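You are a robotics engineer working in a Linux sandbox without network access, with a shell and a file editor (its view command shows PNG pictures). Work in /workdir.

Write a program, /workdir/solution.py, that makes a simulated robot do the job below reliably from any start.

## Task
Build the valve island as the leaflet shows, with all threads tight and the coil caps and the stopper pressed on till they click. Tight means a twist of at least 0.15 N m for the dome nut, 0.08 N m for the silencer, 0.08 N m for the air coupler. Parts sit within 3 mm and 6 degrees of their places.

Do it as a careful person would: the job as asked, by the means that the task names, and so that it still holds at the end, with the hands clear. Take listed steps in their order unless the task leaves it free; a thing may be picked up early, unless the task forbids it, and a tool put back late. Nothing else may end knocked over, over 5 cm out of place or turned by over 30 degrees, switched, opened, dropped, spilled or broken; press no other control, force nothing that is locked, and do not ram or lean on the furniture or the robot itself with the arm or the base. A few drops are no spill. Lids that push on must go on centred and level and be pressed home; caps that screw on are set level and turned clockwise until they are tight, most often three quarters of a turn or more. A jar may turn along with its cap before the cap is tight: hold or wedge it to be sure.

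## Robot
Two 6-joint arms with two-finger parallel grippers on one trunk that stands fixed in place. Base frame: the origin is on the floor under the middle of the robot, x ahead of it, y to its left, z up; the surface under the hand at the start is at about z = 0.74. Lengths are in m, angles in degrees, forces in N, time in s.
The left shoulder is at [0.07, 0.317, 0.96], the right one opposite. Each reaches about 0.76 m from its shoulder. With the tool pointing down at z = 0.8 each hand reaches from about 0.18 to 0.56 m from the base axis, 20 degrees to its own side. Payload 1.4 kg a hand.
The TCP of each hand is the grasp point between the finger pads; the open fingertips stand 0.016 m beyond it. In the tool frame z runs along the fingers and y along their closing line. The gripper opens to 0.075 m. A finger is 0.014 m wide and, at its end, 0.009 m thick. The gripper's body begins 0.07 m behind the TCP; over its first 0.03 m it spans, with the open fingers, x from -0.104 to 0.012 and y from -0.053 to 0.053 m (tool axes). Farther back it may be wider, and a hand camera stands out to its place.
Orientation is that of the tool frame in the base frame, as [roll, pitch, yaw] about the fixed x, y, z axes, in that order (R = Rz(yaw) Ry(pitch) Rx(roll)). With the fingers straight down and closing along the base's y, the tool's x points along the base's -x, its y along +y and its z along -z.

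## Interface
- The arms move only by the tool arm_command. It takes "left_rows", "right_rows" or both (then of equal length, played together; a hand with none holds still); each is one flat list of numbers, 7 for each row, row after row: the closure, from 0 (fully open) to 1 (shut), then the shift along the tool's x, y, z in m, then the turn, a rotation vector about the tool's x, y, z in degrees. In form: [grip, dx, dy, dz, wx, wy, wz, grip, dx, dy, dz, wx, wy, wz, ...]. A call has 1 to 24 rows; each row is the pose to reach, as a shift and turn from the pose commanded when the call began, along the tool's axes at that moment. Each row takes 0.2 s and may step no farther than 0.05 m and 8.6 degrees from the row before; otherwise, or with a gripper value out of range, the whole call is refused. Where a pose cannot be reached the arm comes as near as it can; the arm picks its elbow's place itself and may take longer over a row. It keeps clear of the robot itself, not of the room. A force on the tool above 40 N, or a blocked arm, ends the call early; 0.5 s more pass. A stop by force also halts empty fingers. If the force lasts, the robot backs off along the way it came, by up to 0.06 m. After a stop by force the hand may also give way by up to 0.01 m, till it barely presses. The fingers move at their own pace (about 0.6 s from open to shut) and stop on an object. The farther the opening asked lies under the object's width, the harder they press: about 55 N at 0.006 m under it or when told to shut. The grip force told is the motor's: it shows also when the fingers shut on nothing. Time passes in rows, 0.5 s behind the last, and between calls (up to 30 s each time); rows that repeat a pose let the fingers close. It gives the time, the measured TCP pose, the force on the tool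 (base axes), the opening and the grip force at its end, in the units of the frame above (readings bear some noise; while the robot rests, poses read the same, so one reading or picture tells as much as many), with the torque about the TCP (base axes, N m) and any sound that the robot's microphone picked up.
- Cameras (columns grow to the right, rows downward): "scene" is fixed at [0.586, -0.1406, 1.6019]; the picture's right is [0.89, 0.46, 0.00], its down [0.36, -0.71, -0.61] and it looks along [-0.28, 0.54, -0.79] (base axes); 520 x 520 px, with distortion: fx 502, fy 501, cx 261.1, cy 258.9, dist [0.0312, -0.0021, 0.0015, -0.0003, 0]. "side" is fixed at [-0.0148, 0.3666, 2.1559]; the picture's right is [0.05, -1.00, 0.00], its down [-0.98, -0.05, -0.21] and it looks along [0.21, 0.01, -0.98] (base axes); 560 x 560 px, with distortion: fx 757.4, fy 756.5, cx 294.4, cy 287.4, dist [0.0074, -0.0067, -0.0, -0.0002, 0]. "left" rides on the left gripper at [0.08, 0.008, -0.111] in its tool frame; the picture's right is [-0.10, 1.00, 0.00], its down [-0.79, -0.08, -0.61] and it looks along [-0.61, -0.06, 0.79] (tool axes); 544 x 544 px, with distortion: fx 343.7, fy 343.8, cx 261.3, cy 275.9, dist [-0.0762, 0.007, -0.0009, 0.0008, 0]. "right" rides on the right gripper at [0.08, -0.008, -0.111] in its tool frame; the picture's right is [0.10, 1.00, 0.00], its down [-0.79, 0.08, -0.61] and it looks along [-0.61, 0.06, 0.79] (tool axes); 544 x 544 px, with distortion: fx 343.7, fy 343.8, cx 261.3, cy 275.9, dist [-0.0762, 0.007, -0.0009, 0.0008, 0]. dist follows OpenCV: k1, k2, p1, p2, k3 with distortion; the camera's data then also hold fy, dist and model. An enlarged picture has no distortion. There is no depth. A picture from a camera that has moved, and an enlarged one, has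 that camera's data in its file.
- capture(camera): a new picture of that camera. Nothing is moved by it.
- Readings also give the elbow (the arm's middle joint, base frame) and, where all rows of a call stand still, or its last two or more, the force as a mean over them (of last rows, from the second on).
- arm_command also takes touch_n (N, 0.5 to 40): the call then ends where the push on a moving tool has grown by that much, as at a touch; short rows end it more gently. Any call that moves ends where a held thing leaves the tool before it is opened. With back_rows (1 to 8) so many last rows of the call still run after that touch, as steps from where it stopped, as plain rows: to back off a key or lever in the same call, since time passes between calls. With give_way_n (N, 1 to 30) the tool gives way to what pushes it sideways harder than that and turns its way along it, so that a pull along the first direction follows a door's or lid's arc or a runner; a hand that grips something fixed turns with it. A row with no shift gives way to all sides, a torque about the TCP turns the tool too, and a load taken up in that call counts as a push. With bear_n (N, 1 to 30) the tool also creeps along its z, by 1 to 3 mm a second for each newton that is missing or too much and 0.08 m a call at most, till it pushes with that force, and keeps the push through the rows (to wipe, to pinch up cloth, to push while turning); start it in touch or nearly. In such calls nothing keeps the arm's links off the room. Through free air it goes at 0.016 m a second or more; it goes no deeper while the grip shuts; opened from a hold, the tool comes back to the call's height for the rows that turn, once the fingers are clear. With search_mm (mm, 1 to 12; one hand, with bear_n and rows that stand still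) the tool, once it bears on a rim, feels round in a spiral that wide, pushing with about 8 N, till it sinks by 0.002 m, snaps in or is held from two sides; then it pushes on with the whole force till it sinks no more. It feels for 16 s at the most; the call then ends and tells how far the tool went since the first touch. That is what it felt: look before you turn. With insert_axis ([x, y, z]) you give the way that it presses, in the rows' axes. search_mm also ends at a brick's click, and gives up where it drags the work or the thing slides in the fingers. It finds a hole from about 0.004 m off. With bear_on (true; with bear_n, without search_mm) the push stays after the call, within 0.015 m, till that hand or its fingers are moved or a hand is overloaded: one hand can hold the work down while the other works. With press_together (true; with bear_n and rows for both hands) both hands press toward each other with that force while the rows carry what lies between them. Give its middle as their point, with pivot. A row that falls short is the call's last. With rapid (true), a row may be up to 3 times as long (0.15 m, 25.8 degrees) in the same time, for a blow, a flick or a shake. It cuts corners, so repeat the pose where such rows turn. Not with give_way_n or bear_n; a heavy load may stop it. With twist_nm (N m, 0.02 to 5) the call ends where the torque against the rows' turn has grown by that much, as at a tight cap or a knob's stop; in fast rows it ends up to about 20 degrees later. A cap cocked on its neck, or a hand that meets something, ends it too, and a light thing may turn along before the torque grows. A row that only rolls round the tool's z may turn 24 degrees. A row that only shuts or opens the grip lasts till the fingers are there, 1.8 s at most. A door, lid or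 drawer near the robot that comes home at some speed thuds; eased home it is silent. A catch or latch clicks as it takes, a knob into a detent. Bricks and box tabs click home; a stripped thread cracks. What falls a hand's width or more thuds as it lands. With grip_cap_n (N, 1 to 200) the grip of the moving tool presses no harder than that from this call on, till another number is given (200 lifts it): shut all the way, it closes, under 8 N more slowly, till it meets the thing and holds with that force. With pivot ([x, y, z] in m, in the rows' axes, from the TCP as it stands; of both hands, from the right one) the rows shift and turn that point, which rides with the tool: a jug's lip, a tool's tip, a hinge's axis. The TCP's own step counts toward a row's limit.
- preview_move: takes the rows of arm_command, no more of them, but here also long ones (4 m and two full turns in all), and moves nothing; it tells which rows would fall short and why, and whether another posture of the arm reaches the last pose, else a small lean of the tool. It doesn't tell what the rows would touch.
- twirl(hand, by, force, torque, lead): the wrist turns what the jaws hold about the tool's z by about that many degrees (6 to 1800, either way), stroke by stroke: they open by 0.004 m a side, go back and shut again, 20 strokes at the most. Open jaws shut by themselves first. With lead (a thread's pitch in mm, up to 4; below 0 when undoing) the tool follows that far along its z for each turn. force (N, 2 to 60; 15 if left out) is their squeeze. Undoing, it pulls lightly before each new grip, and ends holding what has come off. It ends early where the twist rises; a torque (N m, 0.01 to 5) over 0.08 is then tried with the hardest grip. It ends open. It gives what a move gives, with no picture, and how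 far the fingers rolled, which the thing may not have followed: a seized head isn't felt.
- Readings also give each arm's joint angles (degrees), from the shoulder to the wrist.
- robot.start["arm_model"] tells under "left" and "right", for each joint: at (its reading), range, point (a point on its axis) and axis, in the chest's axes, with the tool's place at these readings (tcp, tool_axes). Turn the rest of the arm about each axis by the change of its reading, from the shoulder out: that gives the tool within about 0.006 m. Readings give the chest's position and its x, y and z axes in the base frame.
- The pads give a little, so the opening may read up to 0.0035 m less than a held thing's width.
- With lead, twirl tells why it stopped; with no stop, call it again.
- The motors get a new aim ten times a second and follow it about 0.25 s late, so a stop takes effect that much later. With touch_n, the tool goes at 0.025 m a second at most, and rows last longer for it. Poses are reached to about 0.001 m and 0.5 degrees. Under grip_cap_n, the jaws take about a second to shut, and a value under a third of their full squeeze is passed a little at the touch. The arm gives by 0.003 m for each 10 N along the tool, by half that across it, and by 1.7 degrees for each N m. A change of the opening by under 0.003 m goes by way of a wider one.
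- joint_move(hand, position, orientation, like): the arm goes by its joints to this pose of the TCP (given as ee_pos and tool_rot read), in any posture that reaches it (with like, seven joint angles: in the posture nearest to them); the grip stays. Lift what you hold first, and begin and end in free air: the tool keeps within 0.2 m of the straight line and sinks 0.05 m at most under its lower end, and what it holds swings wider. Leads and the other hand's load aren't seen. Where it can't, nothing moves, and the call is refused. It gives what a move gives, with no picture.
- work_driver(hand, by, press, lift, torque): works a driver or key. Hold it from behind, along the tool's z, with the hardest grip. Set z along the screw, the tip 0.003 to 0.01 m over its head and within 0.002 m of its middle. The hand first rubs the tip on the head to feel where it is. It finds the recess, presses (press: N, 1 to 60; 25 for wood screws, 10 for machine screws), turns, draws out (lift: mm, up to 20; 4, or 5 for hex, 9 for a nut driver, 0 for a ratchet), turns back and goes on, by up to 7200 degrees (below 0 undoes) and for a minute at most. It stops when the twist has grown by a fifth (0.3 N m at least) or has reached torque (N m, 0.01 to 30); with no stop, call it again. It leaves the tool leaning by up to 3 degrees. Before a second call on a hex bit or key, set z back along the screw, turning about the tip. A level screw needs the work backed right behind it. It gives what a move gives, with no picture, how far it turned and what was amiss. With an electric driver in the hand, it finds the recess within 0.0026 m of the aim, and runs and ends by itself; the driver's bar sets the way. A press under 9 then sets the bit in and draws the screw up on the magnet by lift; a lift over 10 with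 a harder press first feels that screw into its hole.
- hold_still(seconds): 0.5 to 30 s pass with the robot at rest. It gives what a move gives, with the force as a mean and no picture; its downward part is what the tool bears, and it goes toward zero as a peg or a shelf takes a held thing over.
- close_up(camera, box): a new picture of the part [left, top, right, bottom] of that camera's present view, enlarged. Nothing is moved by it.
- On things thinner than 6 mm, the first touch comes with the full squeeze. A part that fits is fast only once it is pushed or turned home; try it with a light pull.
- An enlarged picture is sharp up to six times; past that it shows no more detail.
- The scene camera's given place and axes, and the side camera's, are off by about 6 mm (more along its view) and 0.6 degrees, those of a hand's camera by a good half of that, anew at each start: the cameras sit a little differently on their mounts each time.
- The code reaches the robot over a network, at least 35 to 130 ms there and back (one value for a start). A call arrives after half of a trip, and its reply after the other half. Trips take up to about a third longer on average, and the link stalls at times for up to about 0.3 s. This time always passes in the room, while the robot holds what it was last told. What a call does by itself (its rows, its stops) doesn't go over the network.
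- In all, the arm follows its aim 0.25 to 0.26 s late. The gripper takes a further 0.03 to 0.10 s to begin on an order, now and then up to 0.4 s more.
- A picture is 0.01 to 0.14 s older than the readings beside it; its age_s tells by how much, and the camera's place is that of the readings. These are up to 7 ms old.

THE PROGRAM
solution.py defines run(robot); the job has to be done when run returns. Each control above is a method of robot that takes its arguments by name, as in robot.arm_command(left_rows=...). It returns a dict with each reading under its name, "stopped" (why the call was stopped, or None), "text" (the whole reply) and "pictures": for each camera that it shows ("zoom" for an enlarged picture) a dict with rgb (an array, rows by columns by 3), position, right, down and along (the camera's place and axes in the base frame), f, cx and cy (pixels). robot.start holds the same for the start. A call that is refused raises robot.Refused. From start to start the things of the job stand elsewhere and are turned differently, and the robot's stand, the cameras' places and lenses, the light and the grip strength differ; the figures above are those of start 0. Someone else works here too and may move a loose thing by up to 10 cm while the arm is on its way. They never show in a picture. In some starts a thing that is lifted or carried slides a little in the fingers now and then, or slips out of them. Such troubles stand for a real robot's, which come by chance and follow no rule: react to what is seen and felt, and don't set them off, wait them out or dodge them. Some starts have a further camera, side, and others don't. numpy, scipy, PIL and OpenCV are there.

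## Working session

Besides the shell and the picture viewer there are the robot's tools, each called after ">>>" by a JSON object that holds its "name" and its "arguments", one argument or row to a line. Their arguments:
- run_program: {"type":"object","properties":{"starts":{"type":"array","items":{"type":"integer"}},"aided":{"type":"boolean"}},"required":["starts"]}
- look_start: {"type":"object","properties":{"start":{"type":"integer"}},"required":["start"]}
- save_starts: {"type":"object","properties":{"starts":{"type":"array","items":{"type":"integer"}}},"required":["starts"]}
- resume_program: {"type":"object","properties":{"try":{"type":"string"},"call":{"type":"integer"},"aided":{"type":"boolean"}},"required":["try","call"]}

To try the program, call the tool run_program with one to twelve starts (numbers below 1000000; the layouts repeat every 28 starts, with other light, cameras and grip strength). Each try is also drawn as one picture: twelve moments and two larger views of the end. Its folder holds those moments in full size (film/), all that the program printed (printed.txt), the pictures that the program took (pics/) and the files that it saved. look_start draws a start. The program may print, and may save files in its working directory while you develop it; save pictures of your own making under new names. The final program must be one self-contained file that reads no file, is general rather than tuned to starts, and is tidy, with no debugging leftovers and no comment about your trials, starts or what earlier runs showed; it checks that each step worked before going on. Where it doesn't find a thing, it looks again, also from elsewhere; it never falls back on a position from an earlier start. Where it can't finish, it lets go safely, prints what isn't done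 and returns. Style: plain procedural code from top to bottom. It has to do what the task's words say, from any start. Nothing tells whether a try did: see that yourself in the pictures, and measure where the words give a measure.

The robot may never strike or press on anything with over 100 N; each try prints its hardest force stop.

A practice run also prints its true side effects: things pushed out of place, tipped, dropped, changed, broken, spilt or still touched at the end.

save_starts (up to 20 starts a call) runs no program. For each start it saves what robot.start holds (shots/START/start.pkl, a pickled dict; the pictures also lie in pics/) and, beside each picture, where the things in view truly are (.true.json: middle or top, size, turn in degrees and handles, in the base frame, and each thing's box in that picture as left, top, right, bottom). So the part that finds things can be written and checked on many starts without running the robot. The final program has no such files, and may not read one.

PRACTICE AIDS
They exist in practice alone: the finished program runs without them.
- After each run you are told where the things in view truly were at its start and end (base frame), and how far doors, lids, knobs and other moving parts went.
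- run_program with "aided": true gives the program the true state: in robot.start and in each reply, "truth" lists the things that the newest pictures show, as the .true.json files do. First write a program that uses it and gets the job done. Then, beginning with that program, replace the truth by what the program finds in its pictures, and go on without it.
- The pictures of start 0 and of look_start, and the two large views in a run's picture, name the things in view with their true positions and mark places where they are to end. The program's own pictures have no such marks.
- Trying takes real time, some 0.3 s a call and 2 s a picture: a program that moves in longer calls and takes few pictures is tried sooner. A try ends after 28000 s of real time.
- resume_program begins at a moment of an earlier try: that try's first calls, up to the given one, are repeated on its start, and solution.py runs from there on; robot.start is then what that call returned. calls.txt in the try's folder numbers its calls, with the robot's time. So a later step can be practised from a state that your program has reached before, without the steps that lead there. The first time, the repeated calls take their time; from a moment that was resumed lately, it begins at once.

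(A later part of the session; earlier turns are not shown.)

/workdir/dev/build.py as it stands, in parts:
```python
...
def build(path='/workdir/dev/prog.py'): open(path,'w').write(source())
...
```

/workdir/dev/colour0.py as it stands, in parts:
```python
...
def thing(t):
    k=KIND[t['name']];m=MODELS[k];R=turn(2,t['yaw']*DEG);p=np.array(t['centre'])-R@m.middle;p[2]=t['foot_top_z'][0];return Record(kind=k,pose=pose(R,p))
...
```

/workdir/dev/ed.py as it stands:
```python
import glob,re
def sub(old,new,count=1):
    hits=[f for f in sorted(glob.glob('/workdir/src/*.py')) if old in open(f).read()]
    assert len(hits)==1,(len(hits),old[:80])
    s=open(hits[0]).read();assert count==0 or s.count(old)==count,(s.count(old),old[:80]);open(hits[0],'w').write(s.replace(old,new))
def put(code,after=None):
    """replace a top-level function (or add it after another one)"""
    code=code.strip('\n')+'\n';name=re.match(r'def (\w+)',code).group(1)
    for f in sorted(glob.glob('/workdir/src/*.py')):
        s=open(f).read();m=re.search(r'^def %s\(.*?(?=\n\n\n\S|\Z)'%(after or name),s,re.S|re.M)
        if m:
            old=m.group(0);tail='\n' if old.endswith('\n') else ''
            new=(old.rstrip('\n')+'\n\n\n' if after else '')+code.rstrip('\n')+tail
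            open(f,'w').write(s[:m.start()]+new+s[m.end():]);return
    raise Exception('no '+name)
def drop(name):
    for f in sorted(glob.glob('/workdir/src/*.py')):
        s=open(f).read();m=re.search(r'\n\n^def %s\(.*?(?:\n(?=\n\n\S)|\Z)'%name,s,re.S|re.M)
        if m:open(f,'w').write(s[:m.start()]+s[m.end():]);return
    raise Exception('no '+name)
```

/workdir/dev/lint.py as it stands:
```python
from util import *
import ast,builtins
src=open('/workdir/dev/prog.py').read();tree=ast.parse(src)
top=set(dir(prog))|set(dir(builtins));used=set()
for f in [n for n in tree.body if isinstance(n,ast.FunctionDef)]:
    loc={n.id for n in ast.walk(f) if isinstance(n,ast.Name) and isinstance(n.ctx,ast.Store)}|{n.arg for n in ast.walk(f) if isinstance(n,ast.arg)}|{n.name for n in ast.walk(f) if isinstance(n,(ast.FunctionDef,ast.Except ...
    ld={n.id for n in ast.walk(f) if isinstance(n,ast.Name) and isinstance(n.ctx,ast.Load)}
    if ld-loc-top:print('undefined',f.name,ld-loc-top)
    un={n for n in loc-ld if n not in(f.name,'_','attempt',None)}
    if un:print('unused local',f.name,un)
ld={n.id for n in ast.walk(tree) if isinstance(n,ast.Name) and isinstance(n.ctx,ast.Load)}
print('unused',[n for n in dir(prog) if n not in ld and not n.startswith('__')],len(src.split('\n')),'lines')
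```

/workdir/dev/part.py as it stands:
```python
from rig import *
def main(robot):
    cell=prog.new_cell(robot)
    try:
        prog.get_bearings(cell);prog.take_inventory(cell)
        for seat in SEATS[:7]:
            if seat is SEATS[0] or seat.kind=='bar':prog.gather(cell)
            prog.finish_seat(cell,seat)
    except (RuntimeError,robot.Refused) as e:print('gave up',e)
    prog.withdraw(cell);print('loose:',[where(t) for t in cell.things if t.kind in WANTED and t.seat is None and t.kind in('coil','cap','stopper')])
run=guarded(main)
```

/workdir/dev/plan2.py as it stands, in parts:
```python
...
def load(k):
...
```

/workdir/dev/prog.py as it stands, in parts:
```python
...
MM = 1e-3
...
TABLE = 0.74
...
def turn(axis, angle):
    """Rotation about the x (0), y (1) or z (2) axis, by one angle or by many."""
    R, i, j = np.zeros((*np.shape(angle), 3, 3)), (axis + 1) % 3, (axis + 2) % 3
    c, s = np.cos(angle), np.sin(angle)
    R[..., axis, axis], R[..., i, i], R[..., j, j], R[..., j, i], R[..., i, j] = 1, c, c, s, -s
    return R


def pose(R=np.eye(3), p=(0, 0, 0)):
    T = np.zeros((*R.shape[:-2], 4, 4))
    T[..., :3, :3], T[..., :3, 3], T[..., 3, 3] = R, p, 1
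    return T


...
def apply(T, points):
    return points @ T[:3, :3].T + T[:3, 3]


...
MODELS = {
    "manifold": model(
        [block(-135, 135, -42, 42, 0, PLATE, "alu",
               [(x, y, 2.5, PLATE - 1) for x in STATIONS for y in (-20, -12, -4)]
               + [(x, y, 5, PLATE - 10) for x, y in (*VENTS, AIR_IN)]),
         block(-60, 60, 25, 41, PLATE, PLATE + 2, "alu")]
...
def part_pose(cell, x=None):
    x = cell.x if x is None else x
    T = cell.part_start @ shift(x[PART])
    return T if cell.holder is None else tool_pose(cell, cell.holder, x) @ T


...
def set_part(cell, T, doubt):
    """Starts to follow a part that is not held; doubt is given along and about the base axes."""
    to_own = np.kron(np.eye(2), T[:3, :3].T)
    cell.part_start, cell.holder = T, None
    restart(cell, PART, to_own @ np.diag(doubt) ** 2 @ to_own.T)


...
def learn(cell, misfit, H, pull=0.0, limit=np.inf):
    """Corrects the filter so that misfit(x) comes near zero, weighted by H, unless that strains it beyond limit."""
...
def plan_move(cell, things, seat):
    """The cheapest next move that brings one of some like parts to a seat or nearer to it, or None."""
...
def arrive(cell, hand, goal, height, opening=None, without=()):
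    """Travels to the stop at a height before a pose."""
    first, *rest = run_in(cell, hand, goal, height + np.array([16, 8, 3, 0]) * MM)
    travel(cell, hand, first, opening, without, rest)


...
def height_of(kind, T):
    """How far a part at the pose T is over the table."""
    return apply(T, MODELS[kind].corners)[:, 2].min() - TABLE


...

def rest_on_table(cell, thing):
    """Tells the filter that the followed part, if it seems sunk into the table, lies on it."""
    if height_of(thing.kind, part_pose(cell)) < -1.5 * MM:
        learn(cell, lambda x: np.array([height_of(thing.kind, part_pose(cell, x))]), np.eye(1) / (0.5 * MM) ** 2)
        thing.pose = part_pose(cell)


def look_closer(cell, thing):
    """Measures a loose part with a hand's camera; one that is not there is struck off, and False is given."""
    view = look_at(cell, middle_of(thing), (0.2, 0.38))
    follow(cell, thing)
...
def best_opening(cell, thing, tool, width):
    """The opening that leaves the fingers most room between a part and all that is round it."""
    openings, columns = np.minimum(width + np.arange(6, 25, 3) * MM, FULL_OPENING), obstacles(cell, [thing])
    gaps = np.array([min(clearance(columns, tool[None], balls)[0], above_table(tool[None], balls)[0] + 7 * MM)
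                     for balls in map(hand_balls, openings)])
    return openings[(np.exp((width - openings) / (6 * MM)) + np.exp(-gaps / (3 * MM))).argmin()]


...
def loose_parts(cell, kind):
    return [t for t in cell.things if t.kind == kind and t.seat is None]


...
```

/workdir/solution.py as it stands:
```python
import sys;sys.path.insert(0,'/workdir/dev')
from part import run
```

```bash
cd /workdir; cat > dev/t2.py <<'E'
from plan2 import *
cell=load(6);t0,w0=time.process_time(),time.time()
cell.mishaps=(RuntimeError,)
def fake(cell,hand,rows,*a,**k):
    arm=cell.arms[hand]
    print(' drive',hand,len(rows),''.join('.' if r.opening is None else 'o' for r in rows))
    arm.q=rows[-1].q;arm.force=np.zeros(3)
    for r in rows:
        if r.opening is not None:arm.opening=arm.width=r.opening
prog.drive=fake
for seat in (SEATS[0],SEATS[3],SEATS[6],SEATS[7],SEATS[12]):
    p=plan_move(cell,loose_parts(cell,seat.kind),seat)
    if p is None:continue
    goal=p.start@p.grasp.tool;print(seat.kind)
    arrive(cell,p.hand,goal,HOVER,best_opening(cell,p.thing,goal,p.grasp.opening))
t=loose_parts(cell,'bar')[0];t.pose=t.pose@pose(turn(1,7*DEG),[0,0,-.003]);set_part(cell,t.pose,[.001,.001,.002,.05,.05,.01]);print(height_of('bar',t.pose));rest_on_table(cell,t);print(height_of('bar',t.pose),t.pose[2])
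print('cpu',time.process_time()-t0,'wall',time.time()-w0)
E
OMP_NUM_THREADS=1 timeout 100 python dev/t2.py; timeout 100 python dev/t2.py | tail -1
```

```text
gasket
 drive left 27 ooooooooooooooooooooooooooo
valve
 drive left 16 oooooooooooooooo
bar
 drive left 29 .............................
 drive right 24 oooooooooooooooooooooooo
nut
 drive right 19 ...................
 drive left 25 ooooooooooooooooooooooooo
cap
 drive left 14 oooooooooooooo
-0.013724996496792152
-0.008789424348682906 [-0.05 -0.01  1.    0.74]
cpu 1.95994148 wall 1.960209846496582
cpu 1.7999362840000002 wall 1.8000702857971191
```

```bash
cd /workdir/dev; cat > e.py <<'E'
from ed import *
put('''
def rest_on_table(cell, thing):
    """Tells the filter that a corner of the followed part which seems sunk into the table lies on it."""
    corners = MODELS[thing.kind].corners
    for attempt in range(3):
        lowest = corners[apply(part_pose(cell), corners)[:, 2].argmin()]
        if height_of(thing.kind, part_pose(cell)) < -1.5 * MM:
            learn(cell, lambda x: apply(part_pose(cell, x), lowest)[2:] - TABLE, np.eye(1) / (0.5 * MM) ** 2)
    thing.pose = part_pose(cell)
''')
E
python e.py; python lint.py; cd ..; timeout 100 python dev/t2.py | tail -3; cd dev; python -c "import build;build.build('/workdir/solution.py')"; cd ..; cp -r src src_bak13; python -c "
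import solution;print(solution.run)"; grep -n "open(\|import \|pickle\|truth" solution.py | head -20; sed -n 330,376p solution.py | cut -c1-170; df -h /workdir | tail -1
```

```text
unused ['run'] 3295 lines
-0.013724996496792152
-0.0013928966901012307 [ 0.01 -0.01  1.    0.74]
cpu 1.6574057940000002 wall 1.657501220703125
<function run at 0x7f1cd06f3c40>
7:import functools
8:import itertools
9:import math
10:import time
11:from types import SimpleNamespace as Record
13:import cv2
14:import numpy as np
15:from scipy.spatial import ConvexHull
16:from scipy.spatial.transform import Rotation


PLATFORM_TILES = [model([block(x, x + 85, y, y + 87, 793, 869, "black")]) for x in (-85, 0, 85) for y in range(-435, 435, 87)]


# Colour clusters of each stuff, against the table: weight, brightness and two hues, and the root of their covariance.
COLOURS = {
    "table": [(0.01, -1.03, 0.12, -0.23, 0.28, 0.00, 0.17, -0.03, -0.11, 0.16),
              (0.19, -0.71, -0.02, -0.03, 0.23, 0.01, 0.12, 0.02, -0.01, 0.12),
              (2.30, -0.06, -0.01, 0.00, 0.17, 0.00, 0.09, 0.00, -0.01, 0.08)],
    "floor": [(1.00, 0.03, 0.59, 0.06, 0.18, -0.03, 0.10, -0.02, 0.00, 0.10)],
    "hole": [(0.40, -1.63, 0.14, -0.10, 0.18, 0.00, 0.24, -0.03, -0.01, 0.22),
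             (0.60, -0.96, 0.10, -0.34, 0.23, 0.02, 0.16, 0.00, 0.01, 0.15)],
    "alu": [(0.13, -0.45, 0.00, -0.16, 0.28, 0.00, 0.11, -0.02, -0.01, 0.10),
            (0.63, 0.17, 0.18, -0.29, 0.15, 0.00, 0.08, 0.01, -0.01, 0.11),
            (0.23, 0.33, 0.24, -0.11, 0.17, 0.02, 0.09, 0.05, 0.01, 0.10)],
    "steel": [(0.49, -0.48, 0.06, -0.28, 0.20, -0.02, 0.13, 0.06, -0.04, 0.14),
              (0.05, -0.43, 0.43, 0.33, 0.16, -0.03, 0.21, -0.10, 0.32, 0.36),
              (0.46, -0.07, 0.18, -0.28, 0.31, 0.03, 0.10, 0.07, 0.02, 0.12)],
    "white": [(0.50, -0.11, 0.30, 0.22, 0.27, 0.01, 0.09, 0.00, 0.01, 0.10),
              (0.50, 0.34, 0.29, 0.09, 0.12, 0.01, 0.12, -0.01, 0.06, 0.12)],
    "blue": [(0.14, -0.72, -0.70, -1.42, 0.36, 0.09, 0.31, 0.06, 0.22, 0.17),
             (0.86, -0.60, -1.38, -1.94, 0.29, 0.01, 0.29, 0.01, 0.15, 0.09)],
    "brass": [(0.19, -0.67, 1.01, 1.63, 0.25, 0.00, 0.17, 0.03, 0.19, 0.23),
              (0.75, -0.68, 1.32, 2.27, 0.21, 0.00, 0.12, 0.06, 0.09, 0.14),
              (0.07, -0.01, 1.03, 2.17, 0.18, -0.08, 0.18, -0.03, 0.09, 0.20)],
    "green": [(0.18, -0.94, -2.00, 1.53, 0.25, -0.02, 0.28, 0.02, -0.20, 0.10),
              (0.73, -0.42, -2.15, 1.65, 0.15, 0.14, 0.21, -0.10, -0.14, 0.08),
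              (0.09, -0.42, -1.78, 1.82, 0.21, 0.11, 0.18, -0.08, -0.13, 0.09)],
    "black": [(0.03, -1.10, 0.75, 0.52, 0.21, 0.07, 0.26, 0.11, 0.35, 0.25),
              (0.36, -1.16, 0.09, -0.10, 0.22, -0.01, 0.17, 0.00, -0.02, 0.15),
              (0.62, -0.83, 0.20, -0.35, 0.21, 0.03, 0.13, 0.01, -0.04, 0.16)],
    "amber": [(0.75, -0.38, 1.64, 2.25, 0.26, -0.01, 0.11, 0.05, 0.07, 0.14),
              (0.25, -0.43, 1.35, 1.68, 0.34, -0.04, 0.21, -0.02, 0.27, 0.15)],
    "orange": [(0.42, -0.83, 2.31, 1.82, 0.20, 0.05, 0.17, 0.13, 0.26, 0.15),
               (0.58, -0.31, 2.33, 2.09, 0.14, -0.03, 0.12, -0.06, 0.11, 0.18)],
    "copper": [(0.92, -0.36, 1.79, 2.01, 0.21, -0.01, 0.08, 0.04, 0.02, 0.09),
               (0.08, -0.28, 1.56, 1.66, 0.18, -0.01, 0.14, 0.04, 0.13, 0.14)],
    "red": [(1.00, -0.73, 2.63, 0.20, 0.26, 0.04, 0.21, -0.01, 0.05, 0.14)],
    "wood": [(0.25, -0.57, 1.23, 1.48, 0.25, -0.01, 0.18, 0.01, 0.18, 0.13),
             (0.75, 0.01, 1.14, 1.46, 0.14, -0.06, 0.17, -0.06, 0.06, 0.12)],
    "rubber": [(1.00, -0.66, 0.50, 0.25, 0.18, 0.02, 0.11, 0.01, -0.01, 0.13)],
    "slate": [(0.20, -0.73, -0.02, -0.32, 0.17, -0.01, 0.11, -0.01, -0.01, 0.14),
              (0.80, -0.31, 0.01, -0.43, 0.11, 0.01, 0.09, 0.02, -0.01, 0.10)],
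}


/dev/vda        252G   15G   67G  19% /
```

>>> {"name": "run_program", "arguments": {
  "starts": [192,193,194,195,196,197,198,199,200,201,202,203]
}}

```text
start 192: the program ran to its end; ended at 1995 s after 995 calls; force stops 0; side effects: none; picture: runs/040_start192/film.png
truly, at the start (base frame, m): valve manifold middle [0.361, 0.357, 0.776], turned -89.0 degrees; valve gasket middle [0.38, 0.531, 0.741], turned 81.0 degrees; air valve middle [0.483, 0.692, 0.764], turned 18.0 degrees; solenoid coil middle [0.259, 0.499, 0.753], turned 61.0 degrees; valve gasket middle [0.462, 0.484, 0.741], turned -73.0 degrees; air valve middle [0.493, 0.574, 0.764], turned 39.0 degrees; solenoid coil middle [0.443, 0.092, 0.753], turned 119.0 degrees; valve gasket middle [0.354, 0.742, 0.741], turned -104.0 degrees; air valve middle [0.654, 0.415, 0.764], turned 162.0 degrees; solenoid coil middle [0.41, 0.169, 0.753], turned -164.0 degrees; clamp bar middle [0.329, 0.633, 0.75], turned 7.0 degrees; coil cap middle [0.28, 0.211, 0.747], turned -160.0 degrees; coil cap middle [0.467, 0.012, 0.747], turned 76.0 degrees; coil cap middle [0.289, 0.029, 0.747], turned 169.0 degrees; dome nut middle [0.508, 0.184, 0.746], turned -71.0 degrees; dome nut middle [0.303, 0.167, 0.746], turned 45.0 degrees
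truly, at the end (base frame, m): valve manifold middle [0.364, 0.358, 0.776], turned -90.0 degrees; valve gasket middle [0.351, 0.357, 0.765], turned 90.0 degrees; air valve middle [0.364, 0.312, 0.791], turned -91.0 degrees; solenoid coil middle [0.394, 0.358, 0.792], turned -90.0 degrees; valve gasket middle [0.352, 0.403, 0.765], turned -90.0 degrees; air valve middle [0.365, 0.403, 0.791], turned -90.0 degrees; solenoid coil middle [0.394, 0.311, 0.792], turned -90.0 degrees; valve gasket middle [0.351, 0.312, 0.765], turned -91.0 degrees; air valve middle [0.365, 0.358, 0.791], turned -91.0 degrees; solenoid coil middle [0.394, 0.403, 0.792], turned -90.0 degrees; clamp bar middle [0.351, 0.358, 0.801], turned 89.0 degrees; coil cap middle [0.389, 0.358, 0.812], turned -88.0 degrees; coil cap middle [0.388, 0.311, 0.812], turned 114.0 degrees; coil cap middle [0.389, 0.403, 0.812], turned -131.0 degrees; dome nut middle [0.351, 0.278, 0.811], turned -76.0 degrees; dome nut middle [0.352, 0.438, 0.811], turned 1.0 degrees
The valve island is built.

start 193: the program ran to its end; ended at 2606 s after 1284 calls; force stops 0; side effects: none; picture: runs/040_start193/film.png
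truly, at the start (base frame, m): valve manifold middle [0.48, 0.058, 0.776], turned -84.0 degrees; valve gasket middle [0.381, 0.244, 0.741], turned -35.0 degrees; air valve middle [0.659, 0.343, 0.764], turned 88.0 degrees; solenoid coil middle [0.458, -0.159, 0.753], turned -3.0 degrees; valve gasket middle [0.381, -0.064, 0.741], turned -45.0 degrees; air valve middle [0.59, 0.212, 0.764], turned -133.0 degrees; solenoid coil middle [0.523, -0.262, 0.753], turned -71.0 degrees; valve gasket middle [0.589, 0.119, 0.747], turned -52.0 degrees; air valve middle [0.394, 0.336, 0.764], turned 2.0 degrees; solenoid coil middle [0.523, -0.169, 0.753], turned 133.0 degrees; clamp bar middle [0.67, 0.176, 0.744], turned 110.0 degrees; coil cap middle [0.391, -0.22, 0.747], turned -98.0 degrees; coil cap middle [0.373, -0.337, 0.747], turned 102.0 degrees; coil cap middle [0.46, -0.256, 0.747], turned 110.0 degrees; dome nut middle [0.593, -0.052, 0.746], turned -137.0 degrees; dome nut middle [0.395, -0.146, 0.746], turned -152.0 degrees
truly, at the end (base frame, m): valve manifold middle [0.479, 0.058, 0.776], turned -85.0 degrees; valve gasket middle [0.467, 0.057, 0.765], turned -85.0 degrees; air valve middle [0.485, 0.013, 0.791], turned -85.0 degrees; solenoid coil middle [0.51, 0.061, 0.792], turned -85.0 degrees; valve gasket middle [0.463, 0.103, 0.765], turned -85.0 degrees; air valve middle [0.476, 0.104, 0.791], turned -85.0 degrees; solenoid coil middle [0.506, 0.106, 0.792], turned -85.0 degrees; valve gasket middle [0.472, 0.011, 0.765], turned -85.0 degrees; air valve middle [0.48, 0.058, 0.791], turned -85.0 degrees; solenoid coil middle [0.515, 0.015, 0.792], turned -84.0 degrees; clamp bar middle [0.467, 0.058, 0.801], turned 95.0 degrees; coil cap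 middle [0.5, 0.106, 0.812], turned -64.0 degrees; coil cap middle [0.509, 0.015, 0.812], turned 150.0 degrees; coil cap middle [0.504, 0.06, 0.812], turned 125.0 degrees; dome nut middle [0.474, -0.022, 0.811], turned -51.0 degrees; dome nut middle [0.46, 0.137, 0.811], turned 123.0 degrees
valve: stopped in row 4 (left hand): the held thing left the tool; the commanded pose is now the measured one
bar: stopped in row 7 (left hand): the held thing left the tool; the commanded pose is now the measured one
coil: the coil does not go onto its seat
coupler: the fingers are held up on their way down
The valve island is built.

start 194: the program ran to its end; ended at 2798 s after 1365 calls; force stops 0; side effects: none; picture: runs/040_start194/film.png
truly, at the start (base frame, m): valve manifold middle [0.463, 0.102, 0.776], turned -135.0 degrees; valve gasket middle [0.696, 0.237, 0.741], turned 112.0 degrees; air valve middle [0.733, 0.139, 0.764], turned 116.0 degrees; solenoid coil middle [0.269, 0.026, 0.753], turned -107.0 degrees; valve gasket middle [0.648, 0.18, 0.741], turned 125.0 degrees; air valve middle [0.795, 0.33, 0.764], turned -121.0 degrees; solenoid coil middle [0.394, 0.161, 0.753], turned -5.0 degrees; valve gasket middle [0.714, 0.382, 0.741], turned -40.0 degrees; air valve middle [0.556, 0.096, 0.764], turned -46.0 degrees; solenoid coil middle [0.232, -0.046, 0.753], turned -95.0 degrees; clamp bar middle [0.376, -0.1, 0.744], turned -17.0 degrees; coil cap middle [0.241, -0.171, 0.747], turned 119.0 degrees; coil cap middle [0.207, -0.103, 0.747], turned -24.0 degrees; coil cap middle [0.545, -0.167, 0.747], turned -20.0 degrees; dome nut middle [0.405, -0.176, 0.746], turned -53.0 degrees; dome nut middle [0.332, -0.243, 0.746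], turned -50.0 degrees
truly, at the end (base frame, m): valve manifold middle [0.462, 0.103, 0.776], turned -134.0 degrees; valve gasket middle [0.453, 0.111, 0.765], turned 46.0 degrees; air valve middle [0.431, 0.07, 0.791], turned -133.0 degrees; solenoid coil middle [0.453, 0.049, 0.792], turned -134.0 degrees; valve gasket middle [0.485, 0.144, 0.765], turned -134.0 degrees; air valve middle [0.494, 0.136, 0.791], turned -134.0 degrees; solenoid coil middle [0.515, 0.115, 0.792], turned -135.0 degrees; valve gasket middle [0.421, 0.079, 0.765], turned -134.0 degrees; air valve middle [0.463, 0.102, 0.791], turned -134.0 degrees; solenoid coil middle [0.485, 0.082, 0.792], turned -133.0 degrees; clamp bar middle [0.453, 0.112, 0.801], turned -134.0 degrees; coil cap middle [0.512, 0.119, 0.812], turned -167.0 degrees; coil cap middle [0.448, 0.053, 0.812], turned -130.0 degrees; coil cap middle [0.48, 0.086, 0.812], turned 10.0 degrees; dome nut middle [0.509, 0.169, 0.811], turned 165.0 degrees; dome nut middle [0.398, 0.054, 0.811], turned 22.0 degrees
gasket: the gasket does not go onto its seat
nut: stopped in row 6 (left hand): the held thing left the tool; the commanded pose is now the measured one
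nut: the thread of the nut has not caught
The valve island is built.

start 195: the program ran to its end; ended at 1001 s after 554 calls; force stops 0; side effects: none; picture: runs/040_start195/film.png
truly, at the start (base frame, m): valve manifold middle [0.355, 0.4, 0.776], turned -90.0 degrees; valve gasket middle [0.44, 0.758, 0.741], turned -45.0 degrees; air valve middle [0.276, 0.616, 0.764], turned -47.0 degrees; solenoid coil middle [0.276, 0.22, 0.753], turned 77.0 degrees; valve gasket middle [0.528, 0.571, 0.741], turned 85.0 degrees; air valve middle [0.314, 0.82, 0.764], turned 42.0 degrees; solenoid coil middle [0.476, 0.024, 0.753], turned 86.0 degrees; valve gasket middle [0.606, 0.688, 0.741], turned -167.0 degrees; air valve middle [0.464, 0.524, 0.764], turned -90.0 degrees; solenoid coil middle [0.267, 0.069, 0.753], turned -169.0 degrees; clamp bar middle [0.406, 0.69, 0.753], turned 180.0 degrees; coil cap middle [0.368, 0.09, 0.747], turned 22.0 degrees; coil cap middle [0.263, 0.173, 0.747], turned 10.0 degrees; coil cap middle [0.444, 0.314, 0.747], turned -2.0 degrees; dome nut middle [0.419, 0.641, 0.746], turned -54.0 degrees; dome nut middle [0.456, 0.199, 0.746], turned 134.0 degrees
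truly, at the end (base frame, m): valve manifold middle [0.355, 0.4, 0.776], turned -90.0 degrees; valve gasket middle [0.343, 0.4, 0.765], turned -90.0 degrees; air valve middle [0.356, 0.446, 0.791], turned -90.0 degrees; solenoid coil middle [0.276, 0.22, 0.753], turned 77.0 degrees; valve gasket middle [0.343, 0.446, 0.765], turned 90.0 degrees; air valve middle [0.356, 0.354, 0.791], turned -90.0 degrees; solenoid coil middle [0.476, 0.024, 0.753], turned 86.0 degrees; valve gasket middle [0.343, 0.354, 0.765], turned -90.0 degrees; air valve middle [0.356, 0.4, 0.791], turned -90.0 degrees; solenoid coil middle [0.267, 0.069, 0.753], turned -169.0 degrees; clamp bar middle [0.457, 0.117, 0.748], turned 62.0 degrees; coil cap middle [0.368, 0.09, 0.747], turned 22.0 degrees; coil cap middle [0.263, 0.173, 0.747], turned 10.0 degrees; coil cap middle [0.444, 0.314, 0.747], turned -2.0 degrees; dome nut middle [0.419, 0.641, 0.746], turned -54.0 degrees; dome nut middle [0.456, 0.199, 0.746], turned 134.0 degrees
gasket: stopped in row 1 (left hand): the held thing left the tool; the commanded pose is now the measured one
gasket: stopped in row 9 (left hand): the held thing left the tool; the commanded pose is now the measured one
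bar: the fingers missed the bar
Giving up: the bar could not be fitted
Not done: bar, nut, nut, coil, coil, coil, cap, cap, cap, silencer, silencer, coupler, stopper

start 196: the program ran to its end; ended at 1932 s after 951 calls; force stops 0; side effects: none; picture: runs/040_start196/film.png
truly, at the start (base frame, m): valve manifold middle [0.27, 0.422, 0.776], turned -91.0 degrees; valve gasket middle [0.175, 0.49, 0.741], turned 51.0 degrees; air valve middle [0.455, 0.534, 0.764], turned 159.0 degrees; solenoid coil middle [0.199, 0.153, 0.753], turned 94.0 degrees; valve gasket middle [0.187, 0.718, 0.741], turned -87.0 degrees; air valve middle [0.412, 0.711, 0.764], turned -5.0 degrees; solenoid coil middle [0.229, -0.02, 0.753], turned 179.0 degrees; valve gasket middle [0.447, 0.442, 0.757], turned -69.0 degrees; air valve middle [0.168, 0.634, 0.764], turned -135.0 degrees; solenoid coil middle [0.314, 0.01, 0.753], turned -123.0 degrees; clamp bar middle [0.373, 0.415, 0.758], turned -91.0 degrees; coil cap middle [0.435, 0.236, 0.747], turned -56.0 degrees; coil cap middle [0.305, 0.073, 0.747], turned 100.0 degrees; coil cap middle [0.335, 0.122, 0.747], turned -54.0 degrees; dome nut middle [0.387, 0.211, 0.746], turned 150.0 degrees; dome nut middle [0.165, 0.326, 0.746], turned -38.0 degrees
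truly, at the end (base frame, m): valve manifold middle [0.267, 0.423, 0.776], turned -89.0 degrees; valve gasket middle [0.255, 0.422, 0.768], turned -90.0 degrees; air valve middle [0.269, 0.377, 0.791], turned -89.0 degrees; solenoid coil middle [0.199, 0.153, 0.753], turned 94.0 degrees; valve gasket middle [0.255, 0.422, 0.765], turned -90.0 degrees; air valve middle [0.268, 0.423, 0.794], turned -89.0 degrees; solenoid coil middle [0.229, -0.02, 0.753], turned 179.0 degrees; valve gasket middle [0.255, 0.377, 0.765], turned -89.0 degrees; air valve middle [0.266, 0.468, 0.79], turned -89.0 degrees; solenoid coil middle [0.314, 0.01, 0.753], turned -123.0 degrees; clamp bar middle [0.254, 0.422, 0.804], turned -89.0 degrees; coil cap middle [0.435, 0.236, 0.747], turned -56.0 degrees; coil cap middle [0.305, 0.073, 0.747], turned 100.0 degrees; coil cap middle [0.335, 0.122, 0.747], turned -54.0 degrees; dome nut middle [0.254, 0.502, 0.811], turned -149.0 degrees; dome nut middle [0.165, 0.326, 0.746], turned -38.0 degrees
gathering: stopped in row 7 (left hand): the held thing left the tool; the commanded pose is now the measured one
gathering: the fingers missed the bar
gasket: stopped in row 5 (left hand): the held thing left the tool; the commanded pose is now the measured one
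drawing back: stopped in row 4 (left hand): the held thing left the tool; the commanded pose is now the measured one
gasket: the gasket does not sit right
gasket: the gasket does not sit right
gasket: the gasket does not sit right
valve: the valve does not sit right
valve: the valve is not in the fingers as it was
valve: the valve is not in the fingers as it was
valve: the manifold is not where it was
nut: no grasp is open on a nut
nut: no grasp is open on a nut
nut: no grasp is open on a nut
nut: no grasp is open on a nut
nut: no grasp is open on a nut
nut: no grasp is open on a nut
nut: no grasp is open on a nut
nut: no grasp is open on a nut
nut: no grasp is open on a nut
nut: no grasp is open on a nut
nut: no grasp is open on a nut
nut: no grasp is open on a nut
nut: no grasp is open on a nut
Giving up: the nut could not be fitted
Not done: nut, coil, coil, coil, cap, cap, cap, silencer, silencer, coupler, stopper

start 197: the program ran to its end; ended at 2386 s after 1174 calls; force stops 0; side effects: none; picture: runs/040_start197/film.png
truly, at the start (base frame, m): valve manifold middle [0.463, -0.036, 0.776], turned -96.0 degrees; valve gasket middle [0.493, 0.271, 0.741], turned -92.0 degrees; air valve middle [0.38, 0.202, 0.764], turned 52.0 degrees; solenoid coil middle [0.397, -0.227, 0.753], turned 6.0 degrees; valve gasket middle [0.452, 0.368, 0.741], turned -45.0 degrees; air valve middle [0.571, 0.083, 0.764], turned 125.0 degrees; solenoid coil middle [0.611, -0.442, 0.753], turned -176.0 degrees; valve gasket middle [0.687, 0.209, 0.741], turned 58.0 degrees; air valve middle [0.567, 0.183, 0.764], turned 44.0 degrees; solenoid coil middle [0.572, -0.156, 0.753], turned -114.0 degrees; clamp bar middle [0.552, -0.295, 0.744],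 turned 57.0 degrees; coil cap middle [0.444, -0.339, 0.747], turned -103.0 degrees; coil cap middle [0.453, -0.262, 0.747], turned 71.0 degrees; coil cap middle [0.547, -0.22, 0.747], turned 31.0 degrees; dome nut middle [0.706, 0.123, 0.746], turned 134.0 degrees; dome nut middle [0.35, -0.058, 0.746], turned 23.0 degrees
truly, at the end (base frame, m): valve manifold middle [0.462, -0.036, 0.776], turned -96.0 degrees; valve gasket middle [0.451, -0.034, 0.765], turned 84.0 degrees; air valve middle [0.458, -0.081, 0.791], turned -96.0 degrees; solenoid coil middle [0.493, -0.039, 0.792], turned -96.0 degrees; valve gasket middle [0.455, 0.011, 0.765], turned -96.0 degrees; air valve middle [0.463, -0.036, 0.791], turned -96.0 degrees; solenoid coil middle [0.488, -0.085, 0.792], turned -97.0 degrees; valve gasket middle [0.445, -0.08, 0.765], turned 84.0 degrees; air valve middle [0.468, 0.009, 0.791], turned -96.0 degrees; solenoid coil middle [0.478, 0.01, 0.819], turned -100.0 degrees; clamp bar middle [0.45, -0.034, 0.801], turned 84.0 degrees; coil cap middle [0.482, -0.084, 0.812], turned -64.0 degrees; coil cap middle [0.487, -0.038, 0.812], turned 85.0 degrees; coil cap middle [0.025, 0.203, 0.052], turned 52.0 degrees; dome nut middle [0.442, -0.114, 0.811], turned 79.0 degrees; dome nut middle [0.459, 0.045, 0.811], turned -12.0 degrees
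coupler: the fingers are held up on their way down
stopper: the manifold is not where it was
The valve island is built.

start 198: the program ran to its end; ended at 3148 s after 1461 calls; force stops 0; side effects: none; picture: runs/040_start198/film.png
truly, at the start (base frame, m): valve manifold middle [0.249, 0.293, 0.776], turned -92.0 degrees; valve gasket middle [0.267, 0.54, 0.747], turned -85.0 degrees; air valve middle [0.301, 0.686, 0.764], turned -64.0 degrees; solenoid coil middle [0.242, 0.089, 0.753], turned 2.0 degrees; valve gasket middle [0.504, 0.646, 0.741], turned 41.0 degrees; air valve middle [0.483, 0.429, 0.764], turned 120.0 degrees; solenoid coil middle [0.234, 0.01, 0.753], turned 82.0 degrees; valve gasket middle [0.164, 0.339, 0.741], turned 173.0 degrees; air valve middle [0.36, 0.44, 0.764], turned 115.0 degrees; solenoid coil middle [0.178, 0.085, 0.753], turned -35.0 degrees; clamp bar middle [0.389, 0.15, 0.744], turned 104.0 degrees; coil cap middle [0.268, -0.067, 0.747], turned 4.0 degrees; coil cap middle [0.387, 0.087, 0.747], turned -32.0 degrees; coil cap middle [0.213, -0.068, 0.747], turned 132.0 degrees; dome nut middle [0.444, 0.151, 0.746], turned 160.0 degrees; dome nut middle [0.52, 0.264, 0.746], turned 19.0 degrees
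truly, at the end (base frame, m): valve manifold middle [0.246, 0.293, 0.776], turned -92.0 degrees; valve gasket middle [0.234, 0.293, 0.765], turned 88.0 degrees; air valve middle [0.249, 0.338, 0.791], turned -92.0 degrees; solenoid coil middle [0.277, 0.291, 0.792], turned -93.0 degrees; valve gasket middle [0.236, 0.339, 0.765], turned 88.0 degrees; air valve middle [0.247, 0.292, 0.791], turned -92.0 degrees; solenoid coil middle [0.279, 0.337, 0.792], turned -91.0 degrees; valve gasket middle [0.232, 0.247, 0.765], turned 88.0 degrees; air valve middle [0.245, 0.247, 0.791], turned -92.0 degrees; solenoid coil middle [0.274, 0.245, 0.792], turned -95.0 degrees; clamp bar middle [0.233, 0.294, 0.801], turned 88.0 degrees; coil cap middle [0.271, 0.292, 0.812], turned 98.0 degrees; coil cap middle [0.272, 0.338, 0.812], turned 10.0 degrees; coil cap middle [0.269, 0.246, 0.812], turned 13.0 degrees; dome nut middle [0.237, 0.373, 0.811], turned 118.0 degrees; dome nut middle [0.231, 0.213, 0.812], turned -112.0 degrees
gasket: the fingers missed the gasket
gasket: stopped in row 20 (left hand): the arm was blocked (arm near the robot's body); the commanded pose is now the measured one
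silencer: the fingers are held up on their way down
silencer: the fingers are held up on their way down
The valve island is built.

start 199: the program ran to its end; ended at 849 s after 415 calls; force stops 1, the hardest at 40 N; side effects: none; picture: runs/040_start199/film.png
truly, at the start (base frame, m): valve manifold middle [0.408, -0.215, 0.776], turned -87.0 degrees; valve gasket middle [0.529, 0.102, 0.741], turned 167.0 degrees; air valve middle [0.644, -0.005, 0.764], turned -13.0 degrees; solenoid coil middle [0.678, -0.467, 0.753], turned -142.0 degrees; valve gasket middle [0.443, 0.244, 0.741], turned 92.0 degrees; air valve middle [0.505, -0.014, 0.764], turned -134.0 degrees; solenoid coil middle [0.552, -0.299, 0.753], turned 178.0 degrees; valve gasket middle [0.329, -0.207, 0.741], turned 5.0 degrees; air valve middle [0.608, 0.105, 0.764], turned -151.0 degrees; solenoid coil middle [0.493, -0.42, 0.753], turned 122.0 degrees; clamp bar middle [0.673, -0.171, 0.744], turned 100.0 degrees; coil cap middle [0.675, -0.351, 0.747], turned 144.0 degrees; coil cap middle [0.402, -0.613, 0.747], turned -177.0 degrees; coil cap middle [0.379, -0.395, 0.747], turned 96.0 degrees; dome nut middle [0.32, -0.374, 0.746], turned 60.0 degrees; dome nut middle [0.374, -0.049, 0.746], turned 59.0 degrees
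truly, at the end (base frame, m): valve manifold middle [0.408, -0.215, 0.776], turned -87.0 degrees; valve gasket middle [0.396, -0.215, 0.765], turned 94.0 degrees; air valve middle [0.409, -0.215, 0.791], turned -87.0 degrees; solenoid coil middle [0.678, -0.467, 0.753], turned -142.0 degrees; valve gasket middle [0.398, -0.262, 0.765], turned 92.0 degrees; air valve middle [0.407, -0.169, 0.791], turned -87.0 degrees; solenoid coil middle [0.552, -0.299, 0.753], turned 178.0 degrees; valve gasket middle [0.394, -0.17, 0.765], turned -87.0 degrees; air valve middle [0.411, -0.26, 0.791], turned -87.0 degrees; solenoid coil middle [0.493, -0.42, 0.753], turned 122.0 degrees; clamp bar middle [0.672, -0.176, 0.744], turned 100.0 degrees; coil cap middle [0.675, -0.351, 0.747], turned 144.0 degrees; coil cap middle [0.402, -0.613, 0.747], turned -177.0 degrees; coil cap middle [0.379, -0.395, 0.747], turned 96.0 degrees; dome nut middle [0.32, -0.374, 0.746], turned 60.0 degrees; dome nut middle [0.374, -0.049, 0.746], turned 59.0 degrees
bar: no grasp is open on a bar
bar: no grasp is open on a bar
bar: no grasp is open on a bar
bar: no grasp is open on a bar
bar: no grasp is open on a bar
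bar: no grasp is open on a bar
bar: no grasp is open on a bar
bar: no grasp is open on a bar
bar: no grasp is open on a bar
bar: the fingers missed the bar
bar: no grasp is open on a bar
bar: no grasp is open on a bar
bar: no grasp is open on a bar
Giving up: the bar could not be fitted
Not done: bar, nut, nut, coil, coil, coil, cap, cap, cap, silencer, silencer, coupler, stopper

start 200: the program ran to its end; ended at 2462 s after 1231 calls; force stops 0; side effects: none; picture: runs/040_start200/film.png
truly, at the start (base frame, m): valve manifold middle [0.467, -0.05, 0.776], turned 81.0 degrees; valve gasket middle [0.674, 0.072, 0.741], turned 74.0 degrees; air valve middle [0.59, 0.192, 0.764], turned -137.0 degrees; solenoid coil middle [0.533, -0.428, 0.753], turned -17.0 degrees; valve gasket middle [0.392, 0.275, 0.741], turned 51.0 degrees; air valve middle [0.721, 0.154, 0.764], turned 38.0 degrees; solenoid coil middle [0.383, -0.364, 0.753], turned 169.0 degrees; valve gasket middle [0.489, 0.191, 0.754], turned 151.0 degrees; air valve middle [0.383, 0.188, 0.764], turned -94.0 degrees; solenoid coil middle [0.441, -0.24, 0.753], turned 41.0 degrees; clamp bar middle [0.573, -0.016, 0.758], turned -88.0 degrees; coil cap middle [0.579, -0.251, 0.747], turned -91.0 degrees; coil cap middle [0.739, -0.158, 0.747], turned 114.0 degrees; coil cap middle [0.358, -0.123, 0.747], turned -110.0 degrees; dome nut middle [0.537, -0.363, 0.746], turned 135.0 degrees; dome nut middle [0.367, -0.026, 0.746], turned -17.0 degrees
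truly, at the end (base frame, m): valve manifold middle [0.466, -0.05, 0.776], turned 81.0 degrees; valve gasket middle [0.484, -0.006, 0.765], turned 81.0 degrees; air valve middle [0.464, -0.049, 0.791], turned 81.0 degrees; solenoid coil middle [0.442, 0.001, 0.792], turned 82.0 degrees; valve gasket middle [0.471, -0.097, 0.765], turned 81.0 degrees; air valve middle [0.458, -0.095, 0.791], turned 81.0 degrees; solenoid coil middle [0.435, -0.045, 0.792], turned 82.0 degrees; valve gasket middle [0.477, -0.051, 0.765], turned 81.0 degrees; air valve middle [0.471, -0.004, 0.791], turned 81.0 degrees; solenoid coil middle [0.428, -0.09, 0.792], turned 82.0 degrees; clamp bar middle [0.478, -0.052, 0.801], turned -99.0 degrees; coil cap middle [0.441, -0.046, 0.812], turned -48.0 degrees; coil cap middle [0.448, 0.0, 0.812], turned 88.0 degrees; coil cap middle [0.434, -0.091, 0.812], turned -45.0 degrees; dome nut middle [0.49, 0.027, 0.811], turned -107.0 degrees; dome nut middle [0.466, -0.131, 0.811], turned -115.0 degrees
The valve island is built.

start 201: the program ran to its end; ended at 2428 s after 1179 calls; force stops 0; side effects: none; picture: runs/040_start201/film.png
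truly, at the start (base frame, m): valve manifold middle [0.428, 0.067, 0.776], turned -135.0 degrees; valve gasket middle [0.415, 0.181, 0.741], turned -68.0 degrees; air valve middle [0.718, 0.366, 0.764], turned 152.0 degrees; solenoid coil middle [0.406, -0.099, 0.753], turned -47.0 degrees; valve gasket middle [0.629, 0.369, 0.741], turned -42.0 degrees; air valve middle [0.7, 0.217, 0.764], turned -59.0 degrees; solenoid coil middle [0.321, -0.228, 0.753], turned -122.0 degrees; valve gasket middle [0.325, 0.087, 0.741], turned -111.0 degrees; air valve middle [0.558, 0.29, 0.764], turned -74.0 degrees; solenoid coil middle [0.169, -0.196, 0.753], turned -122.0 degrees; clamp bar middle [0.517, -0.133, 0.76], turned 135.0 degrees; coil cap middle [0.395, 0.158, 0.748], turned -73.0 degrees; coil cap middle [0.438, -0.03, 0.747], turned -116.0 degrees; coil cap middle [0.287, 0.045, 0.747], turned 46.0 degrees; dome nut middle [0.339, -0.124, 0.746], turned 12.0 degrees; dome nut middle [0.572, -0.188, 0.746], turned 122.0 degrees
truly, at the end (base frame, m): valve manifold middle [0.427, 0.068, 0.776], turned -135.0 degrees; valve gasket middle [0.419, 0.077, 0.765], turned -135.0 degrees; air valve middle [0.395, 0.035, 0.791], turned -135.0 degrees; solenoid coil middle [0.449, 0.047, 0.792], turned -134.0 degrees; valve gasket middle [0.386, 0.045, 0.765], turned -135.0 degrees; air valve middle [0.427, 0.067, 0.791], turned -135.0 degrees; solenoid coil middle [0.481, 0.079, 0.792], turned -134.0 degrees; valve gasket middle [0.45, 0.109, 0.765], turned -135.0 degrees; air valve middle [0.46, 0.1, 0.791], turned -135.0 degrees; solenoid coil middle [0.417, 0.014, 0.792], turned -135.0 degrees; clamp bar middle [0.418, 0.078, 0.801], turned 45.0 degrees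; coil cap middle [0.412, 0.018, 0.812], turned 4.0 degrees; coil cap middle [0.445, 0.051, 0.812], turned -102.0 degrees; coil cap middle [0.477, 0.083, 0.812], turned 83.0 degrees; dome nut middle [0.475, 0.134, 0.811], turned -50.0 degrees; dome nut middle [0.362, 0.02, 0.811], turned -144.0 degrees
cap: the fingers missed the cap
cap: the fingers missed the cap
The valve island is built.

start 202: the program ran to its end; ended at 2386 s after 1166 calls; force stops 0; side effects: none; picture: runs/040_start202/film.png
truly, at the start (base frame, m): valve manifold middle [0.412, 0.027, 0.776], turned -133.0 degrees; valve gasket middle [0.709, 0.2, 0.741], turned 37.0 degrees; air valve middle [0.75, 0.128, 0.764], turned 148.0 degrees; solenoid coil middle [0.154, -0.128, 0.753], turned 145.0 degrees; valve gasket middle [0.577, 0.299, 0.741], turned 142.0 degrees; air valve middle [0.639, 0.083, 0.764], turned -95.0 degrees; solenoid coil middle [0.203, -0.066, 0.753], turned -61.0 degrees; valve gasket middle [0.577, 0.134, 0.741], turned -132.0 degrees; air valve middle [0.696, -0.017, 0.764], turned 152.0 degrees; solenoid coil middle [0.314, 0.061, 0.753], turned 157.0 degrees; clamp bar middle [0.404, -0.176, 0.744], turned 40.0 degrees; coil cap middle [0.3, -0.211, 0.747], turned 158.0 degrees; coil cap middle [0.197, -0.273, 0.747], turned -145.0 degrees; coil cap middle [0.417, -0.104, 0.747], turned -63.0 degrees; dome nut middle [0.364, 0.122, 0.746], turned 156.0 degrees; dome nut middle [0.279, -0.093, 0.746], turned -136.0 degrees
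truly, at the end (base frame, m): valve manifold middle [0.412, 0.028, 0.776], turned -133.0 degrees; valve gasket middle [0.372, 0.003, 0.765], turned -133.0 degrees; air valve middle [0.382, -0.007, 0.791], turned -133.0 degrees; solenoid coil middle [0.404, -0.027, 0.792], turned -133.0 degrees; valve gasket middle [0.435, 0.069, 0.765], turned -133.0 degrees; air valve middle [0.444, 0.06, 0.791], turned -133.0 degrees; solenoid coil middle [0.435, 0.007, 0.792], turned -132.0 degrees; valve gasket middle [0.404, 0.036, 0.765], turned -133.0 degrees; air valve middle [0.413, 0.027, 0.791], turned -133.0 degrees; solenoid coil middle [0.466, 0.04, 0.792], turned -132.0 degrees; clamp bar middle [0.403, 0.036, 0.801], turned 47.0 degrees; coil cap middle [0.43, 0.01, 0.812], turned 174.0 degrees; coil cap middle [0.4, -0.023, 0.812], turned 171.0 degrees; coil cap middle [0.462, 0.044, 0.812], turned -17.0 degrees; dome nut middle [0.349, -0.022, 0.811], turned 14.0 degrees; dome nut middle [0.458, 0.094, 0.811], turned 99.0 degrees
The valve island is built.

start 203: the program ran to its end; ended at 2612 s after 1575 calls; force stops 0; side effects: none; picture: runs/040_start203/film.png
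truly, at the start (base frame, m): valve manifold middle [0.356, 0.414, 0.776], turned -87.0 degrees; valve gasket middle [0.619, 0.52, 0.741], turned -146.0 degrees; air valve middle [0.494, 0.656, 0.764], turned 130.0 degrees; solenoid coil middle [0.269, 0.465, 0.753], turned 76.0 degrees; valve gasket middle [0.535, 0.431, 0.741], turned 5.0 degrees; air valve middle [0.269, 0.559, 0.764], turned 4.0 degrees; solenoid coil middle [0.405, 0.067, 0.753], turned -159.0 degrees; valve gasket middle [0.54, 0.755, 0.741], turned 144.0 degrees; air valve middle [0.529, 0.57, 0.764], turned 135.0 degrees; solenoid coil middle [0.268, 0.308, 0.753], turned -16.0 degrees; clamp bar middle [0.475, 0.41, 0.758], turned -90.0 degrees; coil cap middle [0.268, 0.015, 0.747], turned -43.0 degrees; coil cap middle [0.358, 0.093, 0.747], turned 87.0 degrees; coil cap middle [0.486, 0.291, 0.747], turned -110.0 degrees; dome nut middle [0.275, 0.097, 0.746], turned -51.0 degrees; dome nut middle [0.515, 0.501, 0.746], turned 156.0 degrees
truly, at the end (base frame, m): valve manifold middle [0.356, 0.414, 0.776], turned -87.0 degrees; valve gasket middle [0.342, 0.459, 0.765], turned 94.0 degrees; air valve middle [0.358, 0.414, 0.791], turned -86.0 degrees; solenoid coil middle [0.39, 0.37, 0.792], turned -86.0 degrees; valve gasket middle [0.344, 0.414, 0.765], turned 94.0 degrees; air valve middle [0.354, 0.46, 0.791], turned -87.0 degrees; solenoid coil middle [0.384, 0.461, 0.792], turned -86.0 degrees; valve gasket middle [0.347, 0.367, 0.765], turned -87.0 degrees; air valve middle [0.361, 0.368, 0.791], turned -87.0 degrees; solenoid coil middle [0.387, 0.416, 0.792], turned -87.0 degrees; clamp bar middle [0.344, 0.413, 0.801], turned 93.0 degrees; coil cap middle [0.433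, 0.353, 0.746], turned -71.0 degrees; coil cap middle [0.378, 0.461, 0.812], turned 150.0 degrees; coil cap middle [0.382, 0.416, 0.812], turned -95.0 degrees; dome nut middle [0.34, 0.493, 0.811], turned -119.0 degrees; dome nut middle [0.349, 0.333, 0.811], turned 112.0 degrees
gasket: stopped in row 9 (left hand): the held thing left the tool; the commanded pose is now the measured one
gasket: the gasket does not go onto its seat
cap: stopped in row 10 (left hand): the held thing left the tool; the commanded pose is now the measured one
cap: the cap does not go onto its seat
cap: the cap does not go onto its seat
cap: the cap does not go onto its seat
cap: the cap does not go onto its seat
cap: the cap does not go onto its seat
cap: the cap does not go onto its seat
cap: the cap does not go onto its seat
cap: the cap does not go onto its seat
cap: the cap does not go onto its seat
cap: the cap does not sit right
Giving up: the cap could not be fitted
Not done: cap, silencer, silencer, coupler, stopper
```

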